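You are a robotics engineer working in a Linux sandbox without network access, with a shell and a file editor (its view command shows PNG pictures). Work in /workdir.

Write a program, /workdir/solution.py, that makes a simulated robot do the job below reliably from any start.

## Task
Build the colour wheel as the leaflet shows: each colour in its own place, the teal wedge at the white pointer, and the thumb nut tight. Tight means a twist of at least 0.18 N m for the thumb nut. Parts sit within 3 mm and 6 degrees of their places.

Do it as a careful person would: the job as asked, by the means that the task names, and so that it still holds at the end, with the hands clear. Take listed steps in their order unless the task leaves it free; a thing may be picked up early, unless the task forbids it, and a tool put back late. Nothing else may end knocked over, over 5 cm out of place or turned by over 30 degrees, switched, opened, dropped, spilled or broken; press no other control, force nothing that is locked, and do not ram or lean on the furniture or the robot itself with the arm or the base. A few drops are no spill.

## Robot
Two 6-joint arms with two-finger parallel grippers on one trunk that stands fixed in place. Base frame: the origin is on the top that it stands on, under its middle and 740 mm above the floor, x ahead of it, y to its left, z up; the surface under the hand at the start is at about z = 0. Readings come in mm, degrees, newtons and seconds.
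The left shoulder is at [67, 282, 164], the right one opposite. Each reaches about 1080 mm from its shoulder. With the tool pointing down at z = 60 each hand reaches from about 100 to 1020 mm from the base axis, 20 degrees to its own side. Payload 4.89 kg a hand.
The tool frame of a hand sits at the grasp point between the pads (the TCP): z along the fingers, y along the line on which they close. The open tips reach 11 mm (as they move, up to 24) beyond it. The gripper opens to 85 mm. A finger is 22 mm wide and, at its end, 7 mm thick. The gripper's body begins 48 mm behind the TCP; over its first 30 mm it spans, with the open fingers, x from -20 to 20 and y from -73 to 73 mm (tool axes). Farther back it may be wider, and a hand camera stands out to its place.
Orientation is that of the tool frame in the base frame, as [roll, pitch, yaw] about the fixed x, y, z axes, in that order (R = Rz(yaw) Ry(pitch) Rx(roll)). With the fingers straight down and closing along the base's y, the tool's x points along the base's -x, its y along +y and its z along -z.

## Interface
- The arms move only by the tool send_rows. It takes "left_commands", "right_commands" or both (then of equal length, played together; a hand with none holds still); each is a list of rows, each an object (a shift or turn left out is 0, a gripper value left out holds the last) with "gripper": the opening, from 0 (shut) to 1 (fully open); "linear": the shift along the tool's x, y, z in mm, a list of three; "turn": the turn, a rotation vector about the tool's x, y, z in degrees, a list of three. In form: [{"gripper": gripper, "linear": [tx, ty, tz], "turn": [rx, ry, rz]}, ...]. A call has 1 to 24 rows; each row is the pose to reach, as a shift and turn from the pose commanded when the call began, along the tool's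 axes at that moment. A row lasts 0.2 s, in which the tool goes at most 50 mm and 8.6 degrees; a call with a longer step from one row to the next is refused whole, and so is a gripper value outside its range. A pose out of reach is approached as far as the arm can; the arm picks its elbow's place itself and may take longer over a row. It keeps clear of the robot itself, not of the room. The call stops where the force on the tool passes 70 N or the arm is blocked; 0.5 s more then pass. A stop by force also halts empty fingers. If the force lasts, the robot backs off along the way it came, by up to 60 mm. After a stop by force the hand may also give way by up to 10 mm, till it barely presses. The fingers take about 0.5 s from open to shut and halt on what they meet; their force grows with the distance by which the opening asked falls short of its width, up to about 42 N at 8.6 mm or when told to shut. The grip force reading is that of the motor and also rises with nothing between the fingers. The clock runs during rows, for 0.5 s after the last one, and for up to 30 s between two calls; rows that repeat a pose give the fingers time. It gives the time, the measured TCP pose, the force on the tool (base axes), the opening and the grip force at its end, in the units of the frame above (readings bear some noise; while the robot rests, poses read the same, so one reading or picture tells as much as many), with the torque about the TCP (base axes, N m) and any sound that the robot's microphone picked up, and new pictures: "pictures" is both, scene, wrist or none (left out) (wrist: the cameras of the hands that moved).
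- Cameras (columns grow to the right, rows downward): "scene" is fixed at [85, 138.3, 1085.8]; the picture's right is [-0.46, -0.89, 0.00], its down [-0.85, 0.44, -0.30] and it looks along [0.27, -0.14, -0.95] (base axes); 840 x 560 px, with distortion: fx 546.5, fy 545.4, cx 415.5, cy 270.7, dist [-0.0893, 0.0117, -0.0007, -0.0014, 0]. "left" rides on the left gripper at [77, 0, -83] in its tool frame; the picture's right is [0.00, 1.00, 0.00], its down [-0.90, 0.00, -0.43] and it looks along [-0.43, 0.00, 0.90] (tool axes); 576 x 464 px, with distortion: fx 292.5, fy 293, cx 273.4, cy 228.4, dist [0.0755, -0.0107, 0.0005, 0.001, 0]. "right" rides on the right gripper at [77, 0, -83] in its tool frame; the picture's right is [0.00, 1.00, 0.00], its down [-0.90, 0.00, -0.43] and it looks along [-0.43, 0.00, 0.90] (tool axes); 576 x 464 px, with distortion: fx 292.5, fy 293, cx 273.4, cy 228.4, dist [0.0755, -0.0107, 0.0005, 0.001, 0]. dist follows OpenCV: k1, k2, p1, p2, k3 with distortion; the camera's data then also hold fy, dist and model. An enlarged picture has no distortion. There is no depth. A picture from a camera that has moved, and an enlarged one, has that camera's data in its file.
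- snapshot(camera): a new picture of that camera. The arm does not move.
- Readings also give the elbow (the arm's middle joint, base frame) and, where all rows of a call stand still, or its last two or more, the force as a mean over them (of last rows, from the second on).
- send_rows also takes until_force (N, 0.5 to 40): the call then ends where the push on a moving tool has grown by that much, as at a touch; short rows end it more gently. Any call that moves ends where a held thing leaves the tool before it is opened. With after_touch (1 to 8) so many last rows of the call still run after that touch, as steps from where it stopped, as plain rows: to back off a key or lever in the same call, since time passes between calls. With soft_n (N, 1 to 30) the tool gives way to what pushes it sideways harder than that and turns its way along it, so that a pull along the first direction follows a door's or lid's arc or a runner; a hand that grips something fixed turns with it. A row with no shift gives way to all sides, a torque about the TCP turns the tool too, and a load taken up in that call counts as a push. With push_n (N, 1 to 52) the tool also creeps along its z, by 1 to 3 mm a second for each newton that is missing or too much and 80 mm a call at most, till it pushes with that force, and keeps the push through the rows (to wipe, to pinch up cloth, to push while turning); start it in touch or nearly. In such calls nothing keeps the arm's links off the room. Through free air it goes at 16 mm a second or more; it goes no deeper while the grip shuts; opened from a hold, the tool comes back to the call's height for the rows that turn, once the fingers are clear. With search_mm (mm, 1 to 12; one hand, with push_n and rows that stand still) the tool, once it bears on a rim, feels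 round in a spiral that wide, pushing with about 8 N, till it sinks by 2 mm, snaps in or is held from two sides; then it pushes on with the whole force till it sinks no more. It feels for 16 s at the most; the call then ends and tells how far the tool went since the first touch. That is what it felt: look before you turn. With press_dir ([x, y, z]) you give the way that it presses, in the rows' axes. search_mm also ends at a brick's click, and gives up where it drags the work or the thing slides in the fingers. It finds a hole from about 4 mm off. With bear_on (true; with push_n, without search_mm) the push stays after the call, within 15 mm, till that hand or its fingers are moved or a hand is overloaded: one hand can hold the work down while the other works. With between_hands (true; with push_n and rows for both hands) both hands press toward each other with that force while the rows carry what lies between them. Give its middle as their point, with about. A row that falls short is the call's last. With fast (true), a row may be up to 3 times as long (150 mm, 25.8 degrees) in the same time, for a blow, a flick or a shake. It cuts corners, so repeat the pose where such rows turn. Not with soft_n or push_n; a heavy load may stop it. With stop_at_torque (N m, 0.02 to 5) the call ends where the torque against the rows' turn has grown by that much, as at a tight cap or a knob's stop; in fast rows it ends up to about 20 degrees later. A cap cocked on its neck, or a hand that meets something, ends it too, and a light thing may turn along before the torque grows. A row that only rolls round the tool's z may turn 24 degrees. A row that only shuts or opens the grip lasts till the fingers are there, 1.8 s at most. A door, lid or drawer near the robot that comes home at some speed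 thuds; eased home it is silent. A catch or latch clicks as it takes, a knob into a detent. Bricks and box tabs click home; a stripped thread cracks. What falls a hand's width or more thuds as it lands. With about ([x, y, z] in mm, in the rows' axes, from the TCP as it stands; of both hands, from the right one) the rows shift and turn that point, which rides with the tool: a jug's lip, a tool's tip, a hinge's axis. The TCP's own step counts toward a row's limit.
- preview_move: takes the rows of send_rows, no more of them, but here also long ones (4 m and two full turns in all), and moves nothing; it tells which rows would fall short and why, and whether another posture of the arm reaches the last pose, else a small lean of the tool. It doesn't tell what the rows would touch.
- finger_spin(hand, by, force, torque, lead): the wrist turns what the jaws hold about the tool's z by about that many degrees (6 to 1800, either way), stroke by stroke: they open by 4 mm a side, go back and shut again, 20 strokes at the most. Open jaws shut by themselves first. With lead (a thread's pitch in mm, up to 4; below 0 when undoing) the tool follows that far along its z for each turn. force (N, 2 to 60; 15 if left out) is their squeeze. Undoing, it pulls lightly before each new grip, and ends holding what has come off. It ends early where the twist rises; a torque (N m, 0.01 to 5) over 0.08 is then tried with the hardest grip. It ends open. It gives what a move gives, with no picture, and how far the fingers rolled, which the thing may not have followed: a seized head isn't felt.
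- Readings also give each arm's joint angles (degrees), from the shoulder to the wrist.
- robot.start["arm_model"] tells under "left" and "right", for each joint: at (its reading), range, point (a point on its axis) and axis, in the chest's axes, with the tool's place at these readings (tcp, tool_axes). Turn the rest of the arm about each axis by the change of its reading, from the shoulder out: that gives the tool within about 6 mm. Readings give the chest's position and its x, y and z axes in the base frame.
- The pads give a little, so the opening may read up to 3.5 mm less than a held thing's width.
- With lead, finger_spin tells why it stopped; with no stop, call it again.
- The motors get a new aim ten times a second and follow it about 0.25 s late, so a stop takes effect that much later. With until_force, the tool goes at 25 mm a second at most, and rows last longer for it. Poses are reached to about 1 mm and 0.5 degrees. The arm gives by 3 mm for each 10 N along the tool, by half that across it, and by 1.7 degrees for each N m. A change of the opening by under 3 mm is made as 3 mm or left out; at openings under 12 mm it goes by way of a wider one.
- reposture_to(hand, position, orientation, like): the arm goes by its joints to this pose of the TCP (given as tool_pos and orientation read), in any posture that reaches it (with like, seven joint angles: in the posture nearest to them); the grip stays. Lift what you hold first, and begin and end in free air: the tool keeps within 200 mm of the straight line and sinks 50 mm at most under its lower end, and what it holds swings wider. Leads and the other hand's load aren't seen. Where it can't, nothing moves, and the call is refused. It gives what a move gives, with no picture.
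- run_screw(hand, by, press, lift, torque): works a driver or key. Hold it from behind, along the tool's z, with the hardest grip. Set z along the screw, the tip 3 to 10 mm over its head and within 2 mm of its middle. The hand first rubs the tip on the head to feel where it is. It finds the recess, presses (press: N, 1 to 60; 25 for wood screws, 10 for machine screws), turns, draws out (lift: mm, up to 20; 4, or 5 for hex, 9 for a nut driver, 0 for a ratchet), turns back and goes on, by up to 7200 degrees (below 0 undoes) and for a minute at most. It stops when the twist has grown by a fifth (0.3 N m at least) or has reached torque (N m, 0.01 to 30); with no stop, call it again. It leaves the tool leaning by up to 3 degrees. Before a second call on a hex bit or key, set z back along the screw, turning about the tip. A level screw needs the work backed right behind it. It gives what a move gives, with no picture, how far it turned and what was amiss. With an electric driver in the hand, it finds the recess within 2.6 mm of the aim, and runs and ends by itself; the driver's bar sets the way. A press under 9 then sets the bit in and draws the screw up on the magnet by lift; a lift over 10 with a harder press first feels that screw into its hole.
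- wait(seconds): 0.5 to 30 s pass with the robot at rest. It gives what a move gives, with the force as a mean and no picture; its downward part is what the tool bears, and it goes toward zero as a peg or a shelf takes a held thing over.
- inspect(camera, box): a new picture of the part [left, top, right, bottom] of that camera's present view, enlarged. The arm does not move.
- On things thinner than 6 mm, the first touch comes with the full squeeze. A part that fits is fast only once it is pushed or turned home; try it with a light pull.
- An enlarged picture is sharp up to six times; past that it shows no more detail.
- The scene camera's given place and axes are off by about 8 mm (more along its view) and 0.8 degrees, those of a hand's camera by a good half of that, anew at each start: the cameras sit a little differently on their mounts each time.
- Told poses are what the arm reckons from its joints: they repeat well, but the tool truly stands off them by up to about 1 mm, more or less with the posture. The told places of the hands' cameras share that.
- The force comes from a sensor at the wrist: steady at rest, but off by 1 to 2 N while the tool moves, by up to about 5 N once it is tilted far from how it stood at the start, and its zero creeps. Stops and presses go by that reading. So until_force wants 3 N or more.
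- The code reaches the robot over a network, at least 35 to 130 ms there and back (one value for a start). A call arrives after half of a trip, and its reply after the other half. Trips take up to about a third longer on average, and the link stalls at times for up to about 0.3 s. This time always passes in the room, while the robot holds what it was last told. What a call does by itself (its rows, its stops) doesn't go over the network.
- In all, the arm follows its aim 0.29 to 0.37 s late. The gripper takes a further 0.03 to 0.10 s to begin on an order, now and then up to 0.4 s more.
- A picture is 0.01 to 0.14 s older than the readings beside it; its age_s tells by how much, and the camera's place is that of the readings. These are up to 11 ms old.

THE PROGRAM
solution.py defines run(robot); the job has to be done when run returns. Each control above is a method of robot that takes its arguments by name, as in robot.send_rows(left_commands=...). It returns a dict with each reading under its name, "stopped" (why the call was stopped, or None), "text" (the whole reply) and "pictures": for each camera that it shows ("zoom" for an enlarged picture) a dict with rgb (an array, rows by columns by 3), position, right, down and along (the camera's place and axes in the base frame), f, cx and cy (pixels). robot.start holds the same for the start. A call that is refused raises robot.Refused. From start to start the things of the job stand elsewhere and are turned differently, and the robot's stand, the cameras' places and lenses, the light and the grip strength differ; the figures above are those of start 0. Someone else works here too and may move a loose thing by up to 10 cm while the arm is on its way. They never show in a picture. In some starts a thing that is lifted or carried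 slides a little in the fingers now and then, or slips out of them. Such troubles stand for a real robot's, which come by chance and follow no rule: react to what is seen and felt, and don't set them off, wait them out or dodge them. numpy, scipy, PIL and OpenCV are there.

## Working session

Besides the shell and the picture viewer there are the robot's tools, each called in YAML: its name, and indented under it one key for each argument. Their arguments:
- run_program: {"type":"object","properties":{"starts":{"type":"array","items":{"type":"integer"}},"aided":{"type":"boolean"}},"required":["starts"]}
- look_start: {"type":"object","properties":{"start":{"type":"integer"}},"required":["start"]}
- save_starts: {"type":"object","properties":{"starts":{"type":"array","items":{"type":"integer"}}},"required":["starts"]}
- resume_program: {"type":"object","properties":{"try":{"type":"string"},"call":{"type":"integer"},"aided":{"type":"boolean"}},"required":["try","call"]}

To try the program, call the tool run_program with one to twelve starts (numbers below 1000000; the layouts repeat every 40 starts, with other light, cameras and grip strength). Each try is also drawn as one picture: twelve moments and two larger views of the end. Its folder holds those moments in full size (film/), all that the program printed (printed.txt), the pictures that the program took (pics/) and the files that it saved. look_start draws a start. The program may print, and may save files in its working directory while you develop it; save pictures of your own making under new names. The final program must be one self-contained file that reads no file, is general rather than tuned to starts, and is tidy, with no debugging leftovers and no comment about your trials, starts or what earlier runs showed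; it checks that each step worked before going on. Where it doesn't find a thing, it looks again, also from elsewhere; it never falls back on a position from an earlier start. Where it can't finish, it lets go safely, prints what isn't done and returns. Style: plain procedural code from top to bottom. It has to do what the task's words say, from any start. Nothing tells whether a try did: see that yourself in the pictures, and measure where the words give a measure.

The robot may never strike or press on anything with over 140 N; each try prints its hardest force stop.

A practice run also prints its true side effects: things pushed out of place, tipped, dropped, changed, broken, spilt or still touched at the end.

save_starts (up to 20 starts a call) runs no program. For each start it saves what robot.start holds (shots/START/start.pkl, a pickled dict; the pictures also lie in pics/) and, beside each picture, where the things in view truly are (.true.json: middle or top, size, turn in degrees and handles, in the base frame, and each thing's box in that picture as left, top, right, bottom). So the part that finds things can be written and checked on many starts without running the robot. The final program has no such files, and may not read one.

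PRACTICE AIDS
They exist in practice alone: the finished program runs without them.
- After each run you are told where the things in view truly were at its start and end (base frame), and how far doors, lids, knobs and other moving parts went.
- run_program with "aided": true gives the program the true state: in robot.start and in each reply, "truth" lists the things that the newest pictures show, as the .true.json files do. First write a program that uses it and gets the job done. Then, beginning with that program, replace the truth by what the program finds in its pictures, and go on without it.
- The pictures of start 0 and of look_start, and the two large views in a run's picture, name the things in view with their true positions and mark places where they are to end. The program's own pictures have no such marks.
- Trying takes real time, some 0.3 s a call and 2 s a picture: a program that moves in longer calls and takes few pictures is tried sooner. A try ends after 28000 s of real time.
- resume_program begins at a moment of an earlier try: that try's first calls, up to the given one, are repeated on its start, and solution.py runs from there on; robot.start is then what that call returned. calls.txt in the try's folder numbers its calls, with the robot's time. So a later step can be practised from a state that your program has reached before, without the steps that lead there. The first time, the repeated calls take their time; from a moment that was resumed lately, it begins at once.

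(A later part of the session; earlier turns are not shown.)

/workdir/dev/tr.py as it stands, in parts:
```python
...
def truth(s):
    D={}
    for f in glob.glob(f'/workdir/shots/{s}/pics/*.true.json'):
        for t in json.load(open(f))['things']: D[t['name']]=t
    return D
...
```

```bash
cd /workdir; cat dev/src/b_arm.py
```

```text
# ---------------------------------------------------------------- the arms and what they may hit
# A posture is (swing of the arm, reach, height of the TCP, pitch, splay and roll of the wrist).

SIDE = {"left": 1.0, "right": -1.0}
OTHER = {"left": "right", "right": "left"}
LINK_RADII = np.array([60, 60, 50, 55, 38, 40, 40, 40, 85])
DOWN = turns(Y, 180)


def postures_of(hand, tools):
    """The postures that put the tool at these poses."""
    side, x, z = SIDE[hand], tools[..., :3, 0], tools[..., :3, 2]
    tcp = tools[..., :3, 3] - (60, 420 * side, 0)
    wrist = tcp - 242 * z
    offset = np.arcsin(np.minimum(134 / norm(wrist[..., :2], axis=-1), 1))
    swing = np.degrees(np.arctan2(wrist[..., 1], wrist[..., 0]) + side * offset)
    out, inward = spoke(swing), spoke(swing - 90 * side)
    pitch = np.arctan2(-dot(z, out), -z[..., 2])
    back = np.sin(pitch)[..., None] * Z - np.cos(pitch)[..., None] * out
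    angles = np.degrees([pitch, np.arccos(np.clip(dot(z, inward), -1, 1)),
                         np.arctan2(dot(x, np.cross(z, back)), dot(x, back))])
    return np.stack([swing, dot(tcp, out), tcp[..., 2], *angles], -1)


def arm_at(hand, postures):
    """For each posture: the tool's pose, both ends of each link, and whether the joints allow it."""
    side, swing = SIDE[hand], postures[:, 0]
    pitch, splay, roll = np.radians(postures[:, 3:].T)[..., None]
    out, inward = spoke(swing), spoke(swing - 90 * side)
    back = np.sin(pitch) * Z - np.cos(pitch) * out
    z = np.cos(splay) * inward - np.sin(splay) * (np.sin(pitch) * out + np.cos(pitch) * Z)
    x = np.cos(roll) * back + np.sin(roll) * np.cross(z, back)
    foot = np.array([60, 420 * side, 164]) + 0 * out
    tcp = foot + postures[:, 1:2] * out + (134 + 242 * np.cos(splay)) * inward + (postures[:, 2:3] - 164) * Z
    tools = pose(tcp)
    tools[:, :3, :3] = np.stack([x, np.cross(z, x), z], -1)
    wrist3 = tcp - 242 * z
    wrist2 = wrist3 + 100 * back
    ahead, above = dot(wrist2 - foot, out), wrist2[:, 2] - 164
    bend = np.arccos(np.clip((ahead ** 2 + above ** 2 - 425 ** 2 - 392 ** 2) / (2 * 425 * 392), -1, 1))
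    lift = np.arctan2(ahead, above) - np.arctan2(392 * np.sin(bend), 425 + 392 * np.cos(bend))
    elbow = foot + 425 * (np.sin(lift)[:, None] * out + np.cos(lift)[:, None] * Z)
    links = np.array([(foot - 164 * Z, foot + 20 * Z), (foot + 38 * inward, foot + 158 * inward),
                      (foot + 138 * inward, elbow + 138 * inward), (elbow + 27 * inward, elbow + 147 * inward),
                      (elbow + 7 * inward, wrist2 - 127 * inward), (wrist2 - 147 * inward, wrist2),
                      (wrist2 + 20 * back, wrist3), (wrist3 - 20 * z, tcp - 95 * z), (tcp - 95 * z, tcp)])
    joints = np.c_[swing, np.degrees(np.c_[lift, bend, lift + bend - pitch[:, 0]]), postures[:, 4:],
                   dot(wrist3 - foot, out)]
    allowed = (joints > (-166, -88, 22, -58, 25, -170, 70)) & (joints < (166, 105, 159, 265, 155, 170, 1000))
    return tools, links, allowed.all(1)


def tip_of(opening):
    """How far the fingertips reach beyond the TCP at this opening."""
    return 24.3 - 57 + np.sqrt(57 ** 2 - (opening / 2 - 5.2) ** 2)


def hand_balls(opening):
    """The gripper and its camera as balls (x, y, z, radius) in the tool's frame."""
    half, tip = opening / 2, tip_of(opening)
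    finger = [(x, half + y, tip, 0) for x in (-11, -5.5, 0, 5.5, 11) for y in (0, 7)]
    finger += [(x, half + 4, tip - z, 4) for x in (-7, 7) for z in (6, 13, 20, 28)]
    finger += [(0, half + 9, tip - 38, 14), (0, half + 20, tip - 52, 14), (0, 38 + half / 2, -45, 18),
               (0, 56, -72, 20), (0, 16, -72, 27)]
    finger = np.array(finger)
    return np.vstack([finger, finger * (1, -1, 1, 1), (83, 0, -93, 24), (55, 0, -105, 22), (-40, 0, -96, 26)])


def room_gap(points):
    """Distance to table, board, leaflet and wall, the shelf above, and the things beside the board."""
    if S.wheel is None:
        return points[..., 2] - 200
    local = apply(inv(S.wheel.pose), points)
    x, y, z = np.moveaxis(local, -1, 0)
    beside = np.maximum(z - 260, (z + 2 * (500 + np.minimum(y, 60 - y))) / 2.24)
    return np.min([z, depth_outside(BOARD, local), 355 - x, 0.587 * z - 0.81 * (x - 165),
                   745 - z - 0.6 * np.maximum(x - 150, 0), beside], axis=0)


def gaps(hand, postures, opening, load=None, ignore=None, other=None):
    """For each posture: the least gap to the robot itself and the least gap to all else.

    load holds the points of a carried part in the tool's frame; other is the other arm's posture.
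    """
    tools, links, allowed = arm_at(hand, postures)
    balls = hand_balls(opening)
    if load is not None:
        balls = np.vstack([balls, np.c_[load, np.zeros(len(load))]])
    share = np.linspace(0, 1, 7)[:, None]
    points = np.hstack([a[:, None] + share * (b - a)[:, None] for a, b in links[2:8]]
                       + [apply(tools, balls[:, :3])])
    radii = np.r_[np.repeat(LINK_RADII[2:8], 7), balls[:, 3]]

    def gap_to(a, b, radius, first=0):
        return (segment_distance(points[:, first:], a, b) - radii[first:]).min(1) - radius

    other_links = arm_at(OTHER[hand], (posture(OTHER[hand]) if other is None else other)[None])[1]
    own = [gap_to(*links[k][:, :, None], LINK_RADII[k], first) for k, first in ((0, 21), (1, 21), (2, 21), (4, 42))]
    own += [gap_to(*link, radius + 8) for link, radius in zip(other_links, LINK_RADII)]
    own += [gap_to(0 * Z, 60 * Z, 45), gap_to(95 * Z - 100 * X, 95 * Z + 50 * X, 22),
            gap_to(83 * Z, 1090 * Z - 245 * X, 25)]
    points, radii = points[:, 7:], radii[7:]  # the upper arm never comes near the room
    rest = room_gap(points) - radii
    for thing in S.things:
        if thing is not ignore:
            near = norm(points - middle_of(thing), axis=-1) - radii < SHAPES[thing.kind].radius + 20
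            local = apply(inv(thing.pose), points[near])
            outside = np.min([depth_outside(planes, local) for planes in SHAPES[thing.kind].solids], axis=0)
            rest[near] = np.minimum(rest[near], outside - np.broadcast_to(radii, near.shape)[near])
    return np.where(allowed, np.min(own, axis=0), -100), rest.min(1)


def parks(hand):
    """Postures that keep an arm out of the way; the last is swung back the farthest."""
    return np.array([[SIDE[hand] * swing, reach, 330, 0, 90, 0] for swing, reach in ((35, 340), (85, 340), (158, 420))])


def effort(hand, postures, opening, before, least=0.6, ignore=None):
    """How unhandy each posture is, coming from before; infinite where something is in the way."""
    own, rest = gaps(hand, postures, opening, ignore=ignore, other=parks(OTHER[hand])[-1])
    way = (np.abs(postures - before) * (0.05, 0.01, 0.01, 0.03, 0.03, 0.03)).sum(-1)
    cost = way + np.maximum(45 - own, 0) ** 2 / 25 + np.maximum(postures[:, 1] - 650, 0) / 10
    return np.where((own > 14) & (rest > least), cost + 3 * np.maximum(2 - rest, 0), np.inf)


# ---------------------------------------------------------------- moving

def tool(hand):
    """The tool's pose as last read."""
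    turn = Rotation.from_euler("xyz", S.now[hand + "_orientation"], degrees=True).as_rotvec()
    return pose(S.now[hand + "_tool_pos"], np.degrees(turn))


def posture(hand):
    return postures_of(hand, S.aim[hand])


def width(hand):
    return float(S.now[hand + "_grip_width"])


def settle(hand):
    S.now = S.robot.wait(seconds=0.5)
    S.aim[hand] = tool(hand)


def rows_for(hand, path):
    return [{"linear": step[:3, 3].tolist(), "turn": turn_of(step).tolist()} for step in inv(S.aim[hand]) @ path]


def send(hand, path, opening=None, **options):
    """Moves the tool through these poses, one row each. Tells whether it got to the last."""
    for first in range(0, len(path), 21):
        piece = path[first:first + 21]
        rows = rows_for(hand, piece)
        if opening is not None:
            rows[0]["gripper"] = float(np.clip(opening / 85, 0, 1))
        S.now = S.robot.send_rows(**{hand + "_commands": rows}, **options)
        S.aim[hand] = piece[-1]
        miss = inv(piece[-1]) @ tool(hand)
        if S.now["stopped"] or norm(miss[:3, 3]) > 6 or norm(turn_of(miss)) > 4:
            settle(hand)
            return False
    return True


def line(start, goal, step):
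    """Poses along the straight way from start to goal, at most step apart."""
    way = inv(start) @ goal
    count = int(max(norm(way[:3, 3]) / step, norm(turn_of(way)) / 7.5)) + 1
    share = np.arange(1, count + 1)[:, None] / count
    return start @ pose(share * way[:3, 3], share * turn_of(way))


def straight(hand, goal, step=30, opening=None, **options):
    return send(hand, line(S.aim[hand], goal, step), opening, **options)


def set_fingers(hand, opening):
    send(hand, np.array([S.aim[hand]] * 2), opening)


def sweep(hand, start, goal, step):
    """Postures from start to goal, so close together that the tool moves about step between them."""
    tools = arm_at(hand, np.linspace(start, goal, 21))[0]
    steps = inv(tools[:-1]) @ tools[1:]
    longest = max(norm(steps[:, :3, 3], axis=1).max(), 5.5 * norm(turn_of(steps), axis=1).max())
    return np.linspace(start, goal, int(20 * longest / step) + 2)


def find_route(hand, goal, opening, load, other):
    """Postures to pass on a free way to goal: directly, over the top, or by some detour."""
    start, dice = posture(hand), np.random.default_rng(0)
    thing, points = load or (None, None)
    own, rest = gaps(hand, np.array([start, goal]), opening, points, thing, other)
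    need_own, need_rest = min(own[0] - 2, own[1] - 2, 30), min(rest.min() - 1, 10)
    routes = [[start, goal]]
    for rise in (20, 45, 90, 160, 260):
        top = min(start[2], goal[2]) + rise
        routes.append([start, *(np.r_[end[:2], max(end[2], top), end[3:]] for end in (start, goal)), goal])
    for _ in range(40):
        shift = dice.normal(size=6) * (25, 70, 0, 10, 10, 30) + (0, 50, dice.uniform(0, 150), 0, 0, 0)
        routes.append([start, (start + goal) / 2 + shift, goal])
        routes.append([start, start + shift, goal + shift, goal])
    for route in routes:
        legs = [(a, b) for a, b in zip(route, route[1:]) if norm(a - b) > 1e-6]
        own, rest = gaps(hand, np.vstack([goal] + [sweep(hand, *leg, 14) for leg in legs]), opening, points, thing, other)
        if own.min() > max(need_own, -20) and rest.min() > need_rest:
            return legs
    return None


def travel(hand, goal, opening=None, load=None, other=None):
    """Takes the arm to a posture through free air. load is (a carried thing, its points in the tool's frame)."""
    legs = find_route(hand, goal, max(width(hand), opening or 0), load, other)
    if legs is None:
        return False
    return all(send(hand, arm_at(hand, sweep(hand, *leg, 42))[0][1:], opening) for leg in legs)


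def make_way(hand, postures):
    """Parks the other arm, if need be, so that this one can pass through the postures."""
    other, stops = OTHER[hand], [posture(hand), *postures]
    way = np.vstack([sweep(hand, a, b, 60) for a, b in zip(stops, stops[1:])])
    free = gaps(hand, way, 85, other=parks(other)[-1])[0]
    for k, park in enumerate([posture(other), *parks(other)]):
        if (gaps(hand, way, 85, other=park)[0] >= np.minimum(free, 70)).all():
            return k == 0 or travel(other, park)
    return False
```

```bash
cd /workdir; cat dev/src/c_pictures.py dev/src/d_fit.py
```

```text
# ---------------------------------------------------------------- pictures

def camera_of(picture):
    axes = np.transpose([picture["right"], picture["down"], picture["along"]])
    return pose(picture["position"], np.degrees(Rotation.from_matrix(axes).as_rotvec()))


def project(view, points):
    local = (points - view.camera[:3, 3]) @ view.camera[:3, :3]
    return view.f * local[..., :2] / np.maximum(local[..., 2:], 1) + view.centre


def sample(image, pixels):
    pixels = np.atleast_2d(pixels).astype(np.float32)
    flat = pixels if pixels.ndim == 3 else pixels[None]
    values = cv2.remap(image, flat, None, cv2.INTER_LINEAR, borderMode=cv2.BORDER_REPLICATE)
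    return values if pixels.ndim == 3 else values[0]


def in_frame(view, points, border=3):
    pixels = project(view, points)
    return ((pixels > border) & (pixels < np.array(view.rgb.shape[1::-1]) - border)).all(-1)


def finger_solids(opening):
    """Convex solids, in the tool's frame, that cover what a hand's camera sees of its fingers."""
    half, tip = opening / 2, tip_of(opening)
    boxes = [(11, half + 0.5, half + 9, tip - 40, tip), (11, half + 3, half + 17, tip - 62, tip - 20),
             (18, half, 76, -90, tip - 52)]
    return [block(-x, x, *sorted((side * y0, side * y1)), z0, z1).planes
            for x, y0, y1, z0, z1 in boxes for side in (1, -1)]


def view_of(picture, hand, opening):
    """A picture with its true camera, the tool's pose, and its colours made ready for finding edges."""
    told, light = camera_of(picture), np.log(picture["rgb"].astype(np.float32) + 30)
    tones = light @ np.float32([[0.33, 1.1, 0], [0.45, -1.1, 0.8], [0.22, 0, -0.8]])
    return Record(hand=hand, rgb=picture["rgb"], f=picture["f"], centre=np.array([picture["cx"], picture["cy"]]),
                  told=told, camera=told @ S.skew[hand], tool=told @ inv(S.mount[hand]), fingers=finger_solids(opening),
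                  tones=cv2.GaussianBlur(tones, (0, 0), 0.8))


def photograph(hand, target=None, span=None):
    """The whole view of a hand's camera, or an enlarged part that is span wide at the target."""
    settle(hand)
    lens = S.robot.start["pictures"][hand]
    size = np.array(lens["rgb"].shape[1::-1])
    middle = half = size / 2
    if target is not None:
        x, y, z = apply(inv(tool(hand) @ S.mount[hand] @ S.skew[hand]), target)[0]
        half = half * np.clip(lens["f"] * span / z / size[0], 0.17, 1)
        bulge = 1 + lens.get("dist", [0])[0] * (x * x + y * y) / (z * z)
        middle = np.clip(lens["f"] * bulge * np.array([x, y]) / z + (lens["cx"], lens["cy"]), half, size - half)
    box = [int(round(value)) for value in (*(middle - half), *(middle + half))]
    return view_of(S.robot.inspect(camera=hand, box=box)["pictures"]["zoom"], hand, width(hand))


def lookouts(hand, target, distance):
    """Postures from which a hand's camera has the target in plain view, and how unhandy each is."""
    leans = [Z * 0] + [lean * spoke(angle) for lean in (15, 32, 48) for angle in range(0, 360, 45)]
    tools = (pose(turn=leans)[:, None] @ turns(Z, np.arange(0, 360, 30)) @ DOWN).reshape(-1, 4, 4)
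    eye = S.mount[hand][:3, 3]
    sight = np.linspace(eye, eye + distance * unit(Z - 0.22 * X), 10)
    tools[:, :3, 3] = target - tools[:, :3, :3] @ sight[-1]
    postures = postures_of(hand, tools)
    cost = effort(hand, postures, 85, posture(hand), least=25)
    blocked = gaps(hand, postures, 85, sight[2:], other=parks(OTHER[hand])[-1])[0] < 14
    slant = np.degrees(np.arccos(-tools[:, 2, :3] @ unit(sight[-1] - eye)))
    return postures, np.where(blocked, np.inf, cost + slant / 3 + tilt_of(DOWN @ tools) / 10)


def go_to_best(hand, postures, cost):
    """Takes the open hand to the handiest of the postures that it can get to."""
    for k in np.argsort(cost)[:4]:
        if np.isfinite(cost[k]) and make_way(hand, [postures[k]]) and travel(hand, postures[k], 85):
            return True
    return False


# ---------------------------------------------------------------- fitting a shape to a picture

FAINT = 0.008  # an edge's least change of tone for each pixel


def behind(planes, points, eye, grow):
    """Which points a convex solid, grown by so much, hides from the eye."""
    a, b = points @ planes[:, :3].T - planes[:, 3] - grow, eye @ planes[:, :3].T - planes[:, 3] - grow
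    crossing = a / np.where(a == b, 1e-9, a - b)
    enter = np.where(a > 0, np.where(b < a, crossing, np.inf), 0).max(1)
    return enter < np.where((a <= 0) & (b > 0), crossing, 1).min(1)


def in_sight(view, points, screens=()):
    """Which points are in the picture, and hidden neither by the fingers nor by the screening things."""
    seen = in_frame(view, points)
    groups = [(view.tool, view.fingers)]
    for at, solids in groups + [(thing.pose, SHAPES[thing.kind].solids) for thing in screens]:
        local, eye = apply(inv(at), points), apply(inv(at), view.camera[:3, 3])
        for planes in solids:
            seen &= ~behind(planes, local, eye, 0.4)
    return seen


def outline(view, edges, at):
    """Where edge samples show from this camera, the direction across each, and its weight."""
    corner, wall, cap, rounding = edges[:, :3], edges[:, 3:6], edges[:, 6:9], edges[:, 9:10]
    centre = corner - rounding * (wall + cap)
    sight = unit((view.camera[:3, 3] - at[:3, 3]) @ at[:3, :3] - centre)
    a, b = dot(sight, wall), dot(sight, cap)
    contour = (a > 0) != (b > 0)
    weight = np.where(contour, 1, edges[:, 10] * (a > 0))
    use = weight > 0
    wall, cap, sight, a, b = wall[use], cap[use], sight[use], a[use, None], b[use, None]
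    bulge = unit(np.where(contour[use, None], np.abs(b) * wall + np.abs(a) * cap, wall + cap))
    across = unit(np.cross(np.cross(wall, cap), sight))
    across *= np.sign(dot(across, wall))[:, None]
    return apply(at, centre[use] + rounding[use] * bulge), across @ at[:3, :3].T, weight[use]


def open_edges(view, kind, at, screens=()):
    """The edge samples of a shape that nothing hides."""
    edges, eye = SHAPES[kind].edges, apply(inv(at), view.camera[:3, 3])
    seen = in_sight(view, apply(at, edges[:, :3]), screens)
    for planes in SHAPES[kind].solids:
        seen &= ~behind(planes, edges[:, :3], eye, -0.3)
    return edges[seen]


def nearest_edges(view, points, across, reach, pixel, falling):
    """How far across from each point the picture has a sharp edge, and how sure that edge is."""
    middle = project(view, points)
    normal = project(view, points + 0.75 * pixel * across) - middle
    count = int(reach / pixel / 0.75) + 5
    line = middle[:, None] + np.arange(-count, count + 1)[:, None] * normal[:, None]
    sideways = 2 * normal[:, None, ::-1] * (1, -1)
    one, two, three = (sample(view.tones, line + side * sideways) for side in (-1, 0, 1))
    profile = (one + two + three) / 3
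    change = profile[:, 2:] - profile[:, :-2]
    slope = norm(change, axis=2) / 1.5
    if falling:
        slope *= change[..., 0] < 0
    before, here, after = slope[:, 3:-5], slope[:, 4:-4], slope[:, 5:-3]
    sharp = here - np.minimum(slope[:, :-8], slope[:, 8:]) - norm(one - three, axis=2)[:, 5:-5] / 4
    sharp = np.maximum(sharp, 0) * ((here >= before) & (here >= after))
    offsets = 0.75 * pixel * np.arange(5 - count, count - 4)
    best = np.arange(len(points)), (np.sqrt(sharp) * np.exp(-(offsets / reach) ** 2)).argmax(1)
    before, here, after, sharp = before[best], here[best], after[best], sharp[best]
    between = np.clip(0.5 * (before - after) / np.minimum(before - 2 * here + after, -1e-6), -1, 1)
    return offsets[best[1]] + 0.75 * pixel * between, sharp ** 2 / (sharp ** 2 + FAINT ** 2)


def fit(view, kind, guess, reach, slack=(8, 15, 15), screens=()):
    """The pose near guess at which the shape's edges lie on those of the picture, and the share that do.

    Edges are sought within reach; slack is how far the guess may be off in place, in tilt and in yaw.
    """
    at, pivot = guess, pose(SHAPES[kind].middle)
    pixel = norm(guess[:3, 3] - view.camera[:3, 3]) / view.f
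    finest = max(3 * pixel, 1.0)
    stiffness = np.repeat([slack[0], *np.radians(slack[1:])], (3, 2, 1)) ** -2
    for k, reach in enumerate(np.r_[np.geomspace(max(reach, finest), finest, 5), finest]):
        if k % 3 == 0:
            edges = open_edges(view, kind, at, screens)
        points, across, weight = outline(view, edges, at)
        if len(points) < 12:
            return guess, 0.0
        offset, sure = nearest_edges(view, points, across, reach, pixel, kind == "wheel")
        centre = (at @ pivot)[:3, 3]
        levers = np.c_[across, np.cross(points - centre, across)]
        drift = np.r_[centre - (guess @ pivot)[:3, 3], np.radians(turn_of(at @ inv(guess)))]
        change = np.zeros(6)
        for scale in reach * np.array([0.5, 0.25, 0.15, 0.12]):
            trust = weight * sure / (scale ** 2 + (offset - levers @ change) ** 2) / 4
            change = np.linalg.solve(levers.T * trust @ levers + np.diag(stiffness),
                                     levers.T @ (trust * offset) - stiffness * drift)
        at = pose(centre + change[:3], np.degrees(change[3:])) @ pose(-centre) @ at
    close = np.exp(-((offset - levers @ change) / ((0.6 if kind == "nut" else 0.2) + 0.8 * pixel)) ** 2)
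    facing = across @ view.camera[:3, :2]
    sides = 2 * (facing[:, 0] > 0) + (facing[:, 1] > 0)
    held, all_of = np.bincount(sides, weight * sure * close, 4), np.bincount(sides, weight, 4)
    return at, float(0.6 * held.sum() / all_of.sum() + 0.4 * (held / (all_of + 1e-9))[all_of > weight.sum() / 10].min())


# ---------------------------------------------------------------- finding shapes in a picture

def edge_map(view, height, grain):
    """The picture's edges as seen straight down on a level plane: twice their angle, as complex numbers."""
    eye, size = view.camera[:3, 3], np.array(view.rgb.shape[1::-1])
    rays = np.c_[(np.array([[0, 0], [0, 1], [1, 0], [1, 1]]) * size - view.centre) / view.f, np.ones(4)]
    rays = rays @ view.camera[:3, :3].T
    corners = eye + rays * ((eye[2] - height) / np.maximum(-rays[:, 2], 0.6 * norm(rays, axis=1)))[:, None]
    fine = int(np.clip(round(grain * view.f / (eye[2] - height)), 1, 5))
    first, counts = np.r_[corners[:, :2].min(0), height], np.ptp(corners[:, :2], axis=0) // grain
    xs, ys = (first[k] + grain * ((np.arange(counts[k] * fine) + 0.5) / fine - 0.5) for k in (0, 1))
    grid = np.stack([*np.meshgrid(xs, ys), np.full((len(ys), len(xs)), height)], -1)
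    tones = sample(view.tones, project(view, grid))
    dx, dy = (cv2.Sobel(tones, cv2.CV_32F, k, 1 - k, scale=1 / 8) for k in (1, 0))
    slope = np.sqrt((dx * dx + dy * dy).sum(2))
    sharp = np.maximum(slope - cv2.GaussianBlur(slope, (0, 0), 2.5), 0) * in_frame(view, grid)
    field = np.dstack([(dx * dx - dy * dy).sum(2), 2 * (dx * dy).sum(2)])
    field *= (sharp ** 2 / (sharp ** 2 + (0.6 * FAINT) ** 2) / (slope ** 2 + 1e-9))[..., None]
    field = cv2.resize(field, None, fx=1 / fine, fy=1 / fine, interpolation=cv2.INTER_AREA)
    field = fine * cv2.GaussianBlur(field, (0, 0), 1.1)
    return Record(field=field[..., 0] + 1j * field[..., 1], corner=first, grain=grain, eye=eye)


def on_map(chart, points):
    """The map's cells (column, row) in which these points show."""
    level = chart.eye + (points - chart.eye) * ((chart.corner[2] - chart.eye[2]) / (points - chart.eye)[..., 2:])
    return (level - chart.corner)[..., :2] / chart.grain


def peaks(chart, edges, yaws, least, most):
    """The poses in the map's plane at which a flat outline, turned by one of the yaws, matches best."""
    size = [cv2.getOptimalDFTSize(n + 40) for n in chart.field.shape]
    spectrum = fft2(chart.field.astype(np.complex64), size)
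    scores = []
    for turn in turns(Z, yaws):
        cells = np.rint(apply(turn, edges[:, :3]) / chart.grain).astype(int)
        stencil = np.zeros(size, np.complex64)
        np.add.at(stencil, (cells[:, 1] % size[0], cells[:, 0] % size[1]), (apply(turn, edges[:, 3:6]) @ (1, 1j, 0)) ** 2)
        scores.append(ifft2(spectrum * fft2(stencil).conj()).real / len(edges))
    best, which = np.max(scores, 0).astype(np.float32), np.argmax(scores, 0)
    rows, columns = np.nonzero((best > least) & (best == cv2.dilate(best, np.ones((15, 15)))))
    order = np.argsort(-best[rows, columns])[:most]
    return [(pose(chart.corner + chart.grain * np.array([c, r, 0]), yaws[which[r, c]] * Z), best[r, c])
            for r, c in zip(rows[order], columns[order])]


def find_wheel(view, yaws):
    """The wheel's pose in a picture, with x toward its white pointer; None if it does not show."""
    for flat, _ in peaks(edge_map(view, 43.5, 1.5), SHAPES["wheel"].edges, yaws, 0.15, 2):
        at, score = fit(view, "wheel", flat @ pose(-43.5 * Z), 6)
        if score > 0.7:
            marks = np.array([[x, y, 37] for x in (114, 116, 118) for y in (-4, -2, 0, 2, 4)])
            ways = [at, at @ turns(Z, 180)]
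            light = [np.percentile(sample(view.tones, project(view, apply(way, marks)))[:, 0], 20) for way in ways]
            return ways[np.argmax(light)]
    return None


def best_fit(view, chart, kind, guess):
    """Fits a part that may be some mm off the guess; it leans otherwise only if that fits clearly better."""
    centre = apply(guess, SHAPES[kind].middle)[0]
    shifts = np.array([(x, y) for x in range(-5, 6) for y in range(-5, 6)])
    trials = []
    for lean in [0 * Z, *(11 * spoke(np.arange(0, 360, 60))), *(22 * spoke(np.arange(0, 360, 30)))]:
        at = pose(centre, lean) @ pose(-centre) @ guess
        points, across, weight = outline(view, SHAPES[kind].edges, at)
        cells = on_map(chart, points)
        normal = unit(on_map(chart, points + np.cross(across, unit(points - chart.eye))) - cells) @ (1j, -1)
        cells = np.clip(np.rint(cells + shifts[:, None]).astype(int), 0, np.array(chart.field.shape[::-1]) - 1)
        match = (chart.field[cells[..., 1], cells[..., 0]] * normal.conj() ** 2).real @ weight / weight.sum()
        trials.append((match.max(), pose((*chart.grain * shifts[match.argmax()], 0)) @ at))
    level, score = fit(view, kind, trials[0][1], 4, (8, 0.2, 15))
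    trials.sort(key=lambda trial: -trial[0])
    off_board = depth_outside(BOARD[:4], apply(inv(S.wheel.pose), centre))[0]
    margin = 0.03 if 0 < off_board < SHAPES[kind].radius else 0.15
    if score > 0.95 - margin or trials[0][0] < 0.3:
        return level, score
    at, other = max((fit(view, kind, at, 4) for _, at in trials[:3]), key=lambda result: result[1])
    return (at, other) if other > score + margin else (level, score)


def colour_of(view, thing):
    """A part's tones (lightness, red against green, green against blue) less those of the board beside it."""
    points, across, weight = outline(view, open_edges(view, thing.kind, thing.pose), thing.pose)
    inside = (points - np.multiply.outer((2.5, 4), across))[:, weight == 1].reshape(-1, 3)
    tones = sample(view.tones, project(view, inside))
    board = np.array([(x, y, BOARD_TOP) for x in range(-140, 151, 14) for y in range(-415, 416, 14) if abs(y) > 145])
    board = apply(S.wheel.pose, board)
    board = board[in_sight(view, board)]
    if len(board) > 20:
        nearest = board[np.argsort(norm(board - middle_of(thing), axis=1))[:160]]
        S.board_tones[view.hand] = np.median(sample(view.tones, project(view, nearest)), axis=0)
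    return np.median(tones[tones[:, 0] >= np.median(tones[:, 0])], axis=0) - S.board_tones[view.hand]


def evidence(thing):
    return (thing.score - 0.25) * thing.shown * SHAPES[thing.kind].radius


def distinct(found):
    """Of the finds that overlap, those with the most evidence."""
    kept = []
    for thing in sorted(found, key=evidence, reverse=True):
        local = [(other, apply(inv(other.pose), middle_of(thing))[0]) for other in kept]
        if all(depth_outside(SHAPES[other.kind].solids[0], point * (1, 1, 0) + SHAPES[other.kind].middle * Z) > 8
               or abs(point[2]) > 45 for other, point in local):
            kept.append(thing)
    return kept


# How parts are sought: kind, tilt, the yaws to try, and how many to expect at most.
SEARCHES = [("wedge", 0, np.arange(0, 360, 9), 8), ("hub", 0, [0], 1), ("washer", 0, [0], 3),
            ("disc", 0, [0], 7), ("disc", 32, np.arange(0, 360, 30), 5), ("disc", 90, np.arange(0, 180, 15), 3),
            ("nut", 0, [0], 4), ("nut", 180, [0], 4), ("nut", 75, np.arange(0, 360, 20), 3)]


def may_lie_at(view, point, on_wheel):
    """Whether a point in a picture is on the work surface, on or off the wheel, and not on the robot."""
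    x, y, _ = apply(inv(S.wheel.pose), point)[0]
    if not (-400 < x < 160 and abs(y) < 555) or (max(abs(x), abs(y)) < 124) != on_wheel:
        return False
    sight = apply(inv(view.tool), np.linspace(view.camera[:3, 3], point, 12)[3:])
    return gaps(view.hand, postures_of(view.hand, view.tool[None]), 85, sight)[0][0] > 6


def detect(view, kinds, on_wheel=False):
    """The loose parts of these kinds in a picture, either on the wheel or off it."""
    ground = 44 if on_wheel else 8
    chart, found = edge_map(view, ground + 15, 1.3), []
    for kind, tilt, yaws, most in SEARCHES:
        if kind not in kinds:
            continue
        lying = turns(Y, tilt) @ pose(-SHAPES[kind].middle)
        points, across, _ = outline(Record(camera=pose(1e4 * Z)), SHAPES[kind].edges, lying)
        height = ground - apply(lying, SHAPES[kind].corners)[:, 2].min()
        for flat, match in peaks(chart, np.c_[points, across], np.array(yaws), 0.2, most):
            ray = flat[:3, 3] - chart.eye
            flat[:3, 3] = chart.eye + ray * (height - chart.eye[2]) / ray[2]
            if not may_lie_at(view, flat[:3, 3], on_wheel):
                continue
            at, score = best_fit(view, chart, kind, flat @ lying)
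            corners = apply(at, SHAPES[kind].corners)
            thing = Record(kind=kind, pose=at, score=score, match=match, shown=in_sight(view, corners).mean())
            if score > 0.35 and thing.shown > 0.8 and abs(corners[:, 2].min() - ground) < 22:
                thing.colour = colour_of(view, thing)
                found.append(thing)
    return distinct(found)
```

```bash
cd /workdir; cat dev/tv.py dev/t1.py dev/tr.py; cat solution.py
```

```text
import pickle,glob,time,sys
import cw
from cw import *
def loadrun(f):
    D=pickle.load(open(f,'rb')); S.mount=D['mount']; S.skew={h:np.eye(4) for h in SIDE}; S.things=[]; S.board_tones={h:np.zeros(3) for h in SIDE}; S.aim={h:arm_at(h,parks(h)[1:2])[0][0] for h in SIDE}; S.wheel=Record(kind='wheel',pose=pose(D['B'])); return D
def V(v): return view_of(v['p'],v['hand'],v['opening'])
def draw(view,items,scale=1):
    im=cv2.resize(view.rgb,None,fx=scale,fy=scale,interpolation=cv2.INTER_CUBIC)
    for kind,at,txt in items:
        P,a,w=outline(view,open_edges(view,kind,at),at)
        for p,ww in zip((project(view,P)+.5)*scale-.5,w): cv2.circle(im,(int(p[0]*16),int(p[1]*16)),12,(0,255,0) if ww==1 else (255,0,255),-1,cv2.LINE_AA,4)
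        c=project(view,at[:3,3])*scale; cv2.putText(im,txt,(int(c[0])-30,int(c[1])+40),0,.5,(255,255,255),3); cv2.putText(im,txt,(int(c[0])-30,int(c[1])+40),0,.5,(0,0,200),1)
    return im
def sheet(ims,cols,w=None,name='/workdir/dev/a.png'):
    if w: ims=[cv2.resize(i,(w,int(w*.8)),interpolation=cv2.INTER_AREA) for i in ims]
    else: ims=[cv2.resize(i,ims[0].shape[1::-1]) for i in ims]
    while len(ims)%cols: ims.append(ims[0]*0)
    cv2.imwrite(name,np.vstack([np.hstack(ims[i:i+cols]) for i in range(0,len(ims),cols)])[...,::-1])
from tv import *
np.set_printoptions(precision=2,suppress=True,linewidth=170)
def calib(D):
  for h in SIDE:
    views=[V(u) for u in D['views'] if u['tag']=='cal' and u['hand']==h]
    if not views: continue
    M=[inv(v.camera)@(lambda w:w if w[0,0]>0 else w@turns(Z,180))(find_wheel(v,np.array([-1.,0,1]))) for v in views]; marks=100*spoke([0,90,180,270])+44*Z
    def res(x):
        E,W=pose(x[:3],x[3:6]),pose(x[6:9],x[9:])
        return np.r_[np.ravel([apply(v.told@E@m,marks)-apply(W,marks) for v,m in zip(views,M)]),x[:3]/8,x[3:6]/1,x[8]/.3,x[9:11]/.05]
    r=least_squares(res,np.r_[np.zeros(6),D['B'],0,0,0]); S.skew[h]=pose(r.x[:3],r.x[3:6]); yield h,r.x[:6],r.x[6:]-np.r_[D['B'],0,0,0],np.abs(r.fun[:-9]).max()
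if __name__=='__main__':
  out={}
  def one(f):
    cv2.setNumThreads(1); D=loadrun(f)
    list(calib(D))
    t=time.time(); out[f]=(dict(S.skew),[detect(V(u),SHAPES) if u['tag'][:3] in('sur','clo') else [] for u in D['views']]); print(round(time.time()-t),end=' '); return out[f]
  import multiprocessing as mp; F=sorted(glob.glob('../runs/010*/shots.pkl')); out=dict(zip(F,mp.Pool(2).map(one,F)))
  pickle.dump(out,open('det.pkl','wb'))
import json,glob
def truth(s):
    D={}
    for f in glob.glob(f'/workdir/shots/{s}/pics/*.true.json'):
        for t in json.load(open(f))['things']: D[t['name']]=t
    return D
if __name__=='__main__':
    for s in range(40):
        D=truth(s); 
        b=[t for n,t in D.items() if 'base' in n or 'wheel' in n]
        o=[]
        for n,t in D.items():
            c=t['centre']
            k=n.split()[0][:3]+('D' if 'disc' in n else '')
            o.append(f"{k}{c[0]:.0f},{c[1]:.0f}"+(f"t{t['tilt']:.0f}" if t.get('tilt') else '')+('_' if t['foot_top_z'][0]==0 and not t.get('tilt') else ''))
        print(s,' '.join(o))
import sys,os,time,pickle
sys.path.insert(0,'/workdir/dev')
from cw import *
import cw, tr
def run(robot):
    s=int(os.getcwd().split('start')[1])%40
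    S.robot=robot; S.now=robot.start; S.aim={h:tool(h) for h in SIDE}; S.wheel=None; S.things=[]
    S.mount={h:inv(tool(h))@camera_of(robot.start['pictures'][h]) for h in SIDE}; S.skew={h:np.eye(4) for h in SIDE}
    hub=tr.truth(s)['hub plate']['centre']; B=np.array([hub[0]-110,hub[1]+300,0]); out=[]; tag=['']
    vo=cw.view_of
    def view_of(p,h,o): out.append(dict(p=p,hand=h,opening=o,tag=tag[0])); return vo(p,h,o)
    cw.view_of=view_of
    ins=robot.inspect; truth={}
    class R:
        start=robot.start
        def __getattr__(s,k): return getattr(robot,k)
        def inspect(s,**k):
            r=ins(**k); truth.update({t['name']:t for t in r.get('truth',[])}); return r
    S.robot=R()
    def look(h,P,d,span,t,want=None):
        U,c=lookouts(h,np.array(P,float),d)
        if want is not None: c=c+np.abs(U[:,3:]-want).sum(1)
        if not go_to_best(h,U,c): print('no look',h,P,np.isfinite(c).sum(),S.now['text'][:100]); return
        tag[0]=t; photograph(h,*((np.array(P,float),span) if span else ()))
    look('left',(340,190,0),460,None,'find')
    S.wheel=Record(pose=pose(B))
    for h in SIDE:
        sd=SIDE[h]
        if h=='right' and B[1]>300: h='left'
        else:
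            for want in ((0,90,-110),(20,90,-40),(-10,105,40),(0,75,110)): look(h,B+[0,0,44],290,340,'cal',want)
        for x,y in ((50,200),(50,380),(-130,380),(-130,200)): look(h,B+[x,sd*y,20],380,440,'survey')
        for n,t in list(truth.items()):
            c=np.array(t['centre'])
            if sd*(c[1]-B[1])>0 and abs(c[1]-B[1])<470 and(t['tilt']>5 or 'wedge' not in n and t['centre'][0]-B[0]<0): look(h,c,220,150,'close '+n)
    pickle.dump(dict(B=B,views=out,mount=S.mount,truth=truth),open('shots.pkl','wb'))
```

View /workdir/start0/pics/000_scene.png

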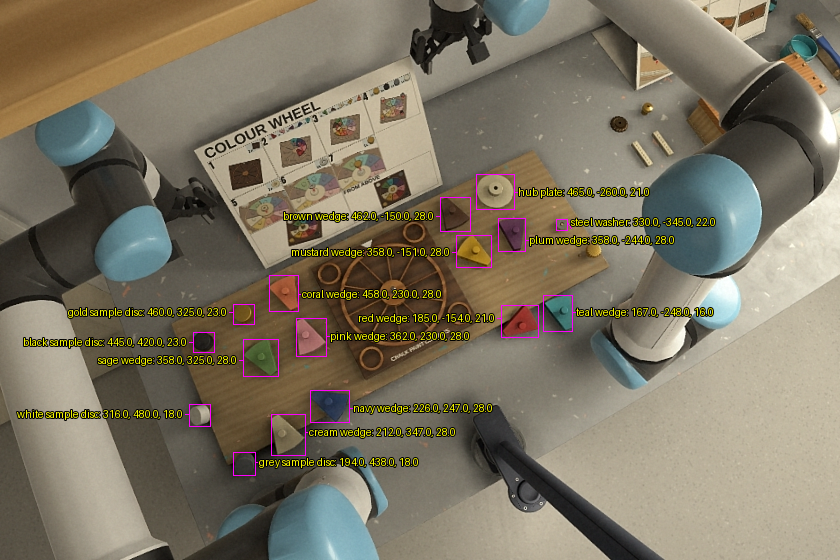

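```bash
cd /workdir/dev; python3 tr.py | cut -c1-330; python3 -c "
import tr,json
for n,t in tr.truth(0).items(): print(json.dumps(t)[:300])
" | head -24
```

```text
0 tea167,-248_ nav226,247 plu358,-244 pin362,230 red185,-154t25 cor458,230 mus358,-151 cre212,347 bro462,-150 sag358,325 whiD316,480t35 greD194,438t31 blaD445,420 golD460,325 hub465,-260 ste330,-345
1 tea222,-265 nav169,197_ plu358,-244 pin362,230 red181,-148t13 cor458,230 mus358,-151 cre165,307_ bro462,-150 sag272,331 whiD355,420 greD290,460 blaD445,420 golD460,325 hub465,-260 ste330,-345
2 tea183,-261_ nav258,229 plu358,-244 pin362,230 red258,-150 cor458,230 mus358,-151 cre233,343 bro462,-150 sag358,325 whiD355,420 blaD445,420 golD460,325 hub465,-260 ste330,-345 thu148,-342t180
3 tea164,-267_ nav258,179 plu358,-294 pin362,180 red257,-233 cor484,171 mus358,-201 cre243,278 bro462,-200 sag358,275 whiD208,375 greD265,370 blaD445,370 golD460,275 hub465,-310 ste330,-395
4 tea232,-281 nav175,222t15 plu358,-244 pin362,230 red215,-170 cor482,255 mus358,-151 cre164,355_ bro462,-150 sag358,325 whiD323,479t39 greD208,454 blaD445,420 golD460,325 hub465,-260 ste330,-345
5 tea227,-313 nav194,226t24 plu358,-244 pin362,230 red240,-154 cor458,230 mus358,-151 cre246,349 bro462,-150 sag358,325 whiD355,420 greD214,483t28 blaD445,420 golD460,325 hub465,-260 ste330,-345
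6 tea185,-311 nav208,179 plu308,-294 pin312,180 red208,-200 cor408,180 mus308,-201 cre208,276 bro412,-200 sag308,275 whiD305,370 greD236,399 blaD395,370 golD410,275 hub415,-310 ste280,-395
7 tea232,-287 nav170,229t19 plu358,-244 pin362,230 red258,-150 cor458,230 mus358,-151 cre187,337t24 bro478,-147 sag358,325 whiD316,483t28 greD180,429t90 blaD445,420 golD460,325 hub465,-260 ste330,-345
8 tea191,-245t14 nav157,224_ plu358,-244 pin362,230 red258,-150 cor458,230 mus358,-151 cre191,376t25 bro459,-140 sag358,325 whiD240,484t27 greD311,424 blaD445,420 golD460,325 hub465,-260 ste330,-345
9 tea161,-338_ nav155,127_ plu358,-294 pin362,180 red257,-212 cor458,180 mus358,-201 cre181,319_ bro462,-200 sag358,275 whiD195,391t37 greD270,342 blaD315,431t33 golD460,275 hub465,-310 ste330,-395
10 tea167,-120t16 plu358,-44 pin362,430 red166,33_ cor458,430 mus358,49 cre171,557t11 bro462,50 sag358,525 whiD355,620 greD219,657 blaD445,620 golD460,525 hub465,-60 ste330,-145 thu246,-217_
11 tea173,-249t11 nav258,229 plu358,-244 pin362,230 red247,-144 cor458,230 mus358,-151 cre234,339 bro462,-150 sag358,325 whiD355,420 greD233,452 blaD445,420 golD460,325 hub465,-260 ste330,-345
12 tea225,-317 nav166,197_ plu358,-244 pin362,230 red185,-187t15 cor458,230 mus323,-136 cre197,344t21 bro462,-150 sag358,325 whiD355,420 greD248,457 blaD445,420 golD460,325 hub465,-260 ste330,-345
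13 tea134,100t14 nav144,585t15 plu308,106 pin312,580 red165,208 cor398,579 mus308,199 cre155,723 bro421,210 sag308,675 whiD305,770 greD238,814 blaD142,827t26 golD410,675 hub415,90 ste280,5
14 tea164,-297_ nav218,229 plu358,-244 pin362,230 red159,-168_ cor458,230 mus358,-151 cre192,345t14 bro462,-150 sag358,325 whiD320,397 greD227,429 blaD445,420 golD460,325 hub465,-260 ste330,-345
15 tea155,-264_ nav243,195 plu358,-294 pin362,180 red258,-200 cor458,180 mus358,-201 cre230,287 bro462,-200 sag358,275 whiD316,431t32 greD207,429t37 blaD445,370 golD460,275 hub465,-310 ste330,-395
16 tea163,-298_ nav153,276_ plu358,-244 pin362,230 cor458,230 mus358,-151 cre258,326 bro462,-150 sag358,325 whiD316,435 greD254,434 blaD445,420 golD460,325 hub465,-260 ste330,-345 thu275,-358
17 tea186,-280t22 nav167,169_ plu358,-244 pin362,230 red184,-164t14 cor458,230 mus358,-151 cre172,329_ bro454,-142 sag358,325 whiD304,483t29 greD231,406 blaD289,421 golD460,325 hub465,-260 ste330,-345
18 tea183,-72t17 plu358,-44 pin362,430 red258,50 cor458,430 mus358,49 bro462,50 sag358,525 whiD322,662 greD263,646 blaD445,620 golD460,525 hub465,-60 ste330,-145 thu207,-151 col631,240_
19 tea178,-250t12 nav169,236_ plu358,-244 pin362,230 red186,-157t25 cor458,230 mus347,-148 cre195,343t20 bro462,-150 sag358,325 whiD195,463t34 greD299,404 blaD445,420 golD312,482t30 hub465,-260 ste330,-345
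20 tea178,-256t11 nav172,156t11 plu358,-244 pin362,230 red258,-150 cor458,230 mus358,-151 cre258,326 bro462,-150 sag358,325 whiD182,407t90 greD277,402 blaD445,420 golD460,325 hub465,-260 ste330,-345
21 nav170,254_ plu358,-244 pin362,230 red258,-150 cor478,226 mus358,-151 cre258,326 bro462,-150 sag358,325 whiD294,479t38 greD275,413 blaD445,420 golD460,325 hub465,-260 ste330,-345 col631,40_
22 tea179,-293t13 nav195,194t18 plu358,-294 pin362,180 red258,-200 cor458,180 mus358,-201 cre233,286 bro462,-200 sag358,275 whiD355,370 greD244,384 blaD445,370 golD304,435t26 hub465,-310 ste330,-395
23 tea168,-289t15 nav186,177t14 plu358,-294 pin362,180 red258,-200 cor458,180 mus358,-201 cre185,291t14 bro462,-200 sag358,275 whiD355,370 greD238,379 blaD302,434t27 golD460,275 hub465,-310 ste330,-395
24 tea187,-356t15 nav170,166_ plu358,-294 pin362,180 red236,-242 cor458,180 mus358,-201 cre186,271t14 bro462,-200 sag358,275 whiD298,434t28 greD214,369 blaD445,370 golD460,275 hub465,-310 ste330,-395
25 tea173,-314_ nav168,232_ plu358,-244 pin362,230 red216,-146 cor450,222 mus358,-151 cre170,338t17 bro462,-150 sag358,325 whiD355,420 greD214,423 blaD445,420 golD460,325 hub465,-260 ste330,-345
26 tea226,-273 nav169,238_ plu358,-244 pin362,230 red163,-158_ cor458,230 mus358,-151 cre211,336 bro462,-150 sag358,325 whiD355,420 greD259,438 blaD445,420 golD460,325 hub465,-260 ste330,-345
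27 tea264,-160 plu358,-144 pin362,330 red172,-98t11 cor458,330 mus358,-51 cre217,446 bro462,-50 sag358,425 whiD355,520 greD198,582t28 blaD301,531 golD460,425 hub465,-160 ste330,-245 thu170,-263_
28 tea246,-290 nav258,229 plu358,-244 pin368,225 red166,-182_ cor458,230 mus358,-151 cre214,365 bro462,-150 sag358,325 whiD318,443 greD210,455 blaD445,420 golD460,325 hub465,-260 ste330,-345
29 nav175,132_ plu358,-294 pin362,180 red258,-200 cor457,180 mus358,-201 cre258,276 bro463,-200 sag357,275 whiD264,433t28 greD265,370 blaD194,360t32 golD460,275 hub465,-310 ste330,-395 col630,0_
30 tea166,-236t16 nav222,222 plu358,-244 pin362,230 red258,-150 cor458,230 mus358,-151 cre213,314 bro462,-150 sag358,325 whiD355,420 greD264,467 blaD445,420 golD460,325 hub465,-260 ste330,-345
31 tea216,-279 plu358,-244 pin362,230 red192,-160t15 cor458,230 mus358,-151 cre224,327 bro462,-150 sag358,325 whiD325,418 greD279,484t27 blaD445,420 hub465,-260 ste330,-345 thu210,-363 col628,25_
32 tea176,-277t20 nav258,229 plu358,-244 pin362,230 red229,-163 cor458,230 mus358,-151 cre164,322_ bro462,-150 sag358,325 whiD233,484t27 greD307,479t37 blaD445,420 golD460,325 hub465,-260 ste330,-345
33 tea230,-290 nav213,225 plu358,-244 pin362,230 cor458,230 mus358,-151 cre198,347t22 bro462,-150 sag358,325 whiD310,481t33 greD226,424 blaD445,420 golD460,325 hub465,-260 ste330,-345 thu280,-410_
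34 tea206,-256 nav208,179 plu308,-294 pin312,180 red117,-205_ cor408,180 mus308,-201 cre110,288_ bro412,-200 sag308,275 whiD305,370 greD238,417 blaD395,370 golD249,358 hub415,-310 ste280,-395
35 tea258,-45 nav258,429 plu358,-44 pin362,430 red170,-17_ cor458,430 mus358,49 cre157,563_ bro462,50 sag358,525 whiD275,616 greD191,658t27 blaD445,620 golD460,525 hub465,-60 ste330,-145
36 tea196,-268t22 nav258,229 plu358,-244 pin362,230 red208,-155 cor458,230 mus358,-151 cre197,372t19 bro462,-150 sag358,325 whiD199,485t25 greD266,465 blaD445,420 golD460,325 hub465,-260 ste330,-345
37 tea167,-310t16 nav159,251_ plu358,-244 pin362,230 red258,-150 cor458,230 mus358,-151 cre258,326 bro462,-150 sag358,325 whiD267,453 greD209,464 blaD445,420 golD460,325 hub465,-260 ste330,-345
38 tea166,-261t16 nav258,229 plu358,-244 pin362,230 red225,-156 cor478,248 mus382,-146 cre273,325 bro462,-150 sag358,325 whiD250,462 greD181,412t90 blaD445,420 golD312,403 hub465,-260 ste330,-345
39 tea155,-304_ nav270,266 plu358,-244 pin362,230 red158,-193_ cor457,230 mus358,-151 cre165,336_ bro463,-150 sag357,325 whiD245,484t27 greD214,413 blaD445,420 golD318,445 hub465,-260 ste330,-345
{"name": "teal wedge", "centre": [167.0, -248.0, 16.0], "size": [57.0, 69.0, 31.0], "yaw": -100.0, "tilt": 0, "foot_top_z": [0.0, 31.0]}
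{"name": "navy wedge", "centre": [226.0, 247.0, 28.0], "size": [57.0, 69.0, 31.0], "yaw": 128.0, "tilt": 0, "foot_top_z": [12.0, 43.0]}
{"name": "plum wedge", "centre": [358.0, -244.0, 28.0], "size": [57.0, 69.0, 31.0], "yaw": -110.0, "tilt": 0, "foot_top_z": [12.0, 43.0]}
{"name": "pink wedge", "centre": [362.0, 230.0, 28.0], "size": [57.0, 69.0, 31.0], "yaw": 90.0, "tilt": 0, "foot_top_z": [12.0, 43.0], "box": [171, -11, 211, 34]}
{"name": "red wedge", "centre": [185.0, -154.0, 21.0], "size": [57.0, 69.0, 31.0], "yaw": -174.0, "tilt": 25, "foot_top_z": [-9.0, 51.0]}
{"name": "coral wedge", "centre": [458.0, 230.0, 28.0], "size": [57.0, 69.0, 31.0], "yaw": -90.0, "tilt": 0, "foot_top_z": [12.0, 43.0], "box": [180, 61, 229, 128]}
{"name": "mustard wedge", "centre": [358.0, -151.0, 28.0], "size": [57.0, 69.0, 31.0], "yaw": -65.0, "tilt": 0, "foot_top_z": [12.0, 43.0]}
{"name": "cream wedge", "centre": [212.0, 347.0, 28.0], "size": [57.0, 69.0, 31.0], "yaw": 95.0, "tilt": 0, "foot_top_z": [12.0, 43.0]}
{"name": "brown wedge", "centre": [462.0, -150.0, 28.0], "size": [57.0, 69.0, 31.0], "yaw": 90.0, "tilt": 0, "foot_top_z": [12.0, 43.0]}
{"name": "sage wedge", "centre": [358.0, 325.0, 28.0], "size": [57.0, 69.0, 31.0], "yaw": -80.0, "tilt": 0, "foot_top_z": [12.0, 43.0], "box": [261, -10, 315, 30]}
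{"name": "white sample disc", "centre": [316.0, 480.0, 18.0], "size": [36.0, 36.0, 22.0], "yaw": 171.0, "tilt": 35, "foot_top_z": [-3.0, 40.0]}
{"name": "grey sample disc", "centre": [194.0, 438.0, 18.0], "size": [36.0, 36.0, 22.0], "yaw": -33.0, "tilt": 31, "foot_top_z": [-4.0, 40.0]}
{"name": "black sample disc", "centre": [445.0, 420.0, 23.0], "size": [36.0, 36.0, 22.0], "yaw": -90.0, "tilt": 0, "foot_top_z": [12.0, 34.0], "box": [347, 63, 385, 101]}
{"name": "gold sample disc", "centre": [460.0, 325.0, 23.0], "size": [36.0, 36.0, 22.0], "yaw": -90.0, "tilt": 0, "foot_top_z": [12.0, 34.0], "box": [267, 81, 299, 116]}
{"name": "hub plate", "centre": [465.0, -260.0, 21.0], "size": [80.0, 80.0, 18.0], "yaw": -90.0, "tilt": 0, "foot_top_z": [12.0, 30.0]}
{"name": "steel washer", "centre": [330.0, -345.0, 22.0], "size": [24.0, 24.0, 4.0], "yaw": -90.0, "tilt": 0, "foot_top_z": [20.0, 24.0]}
```

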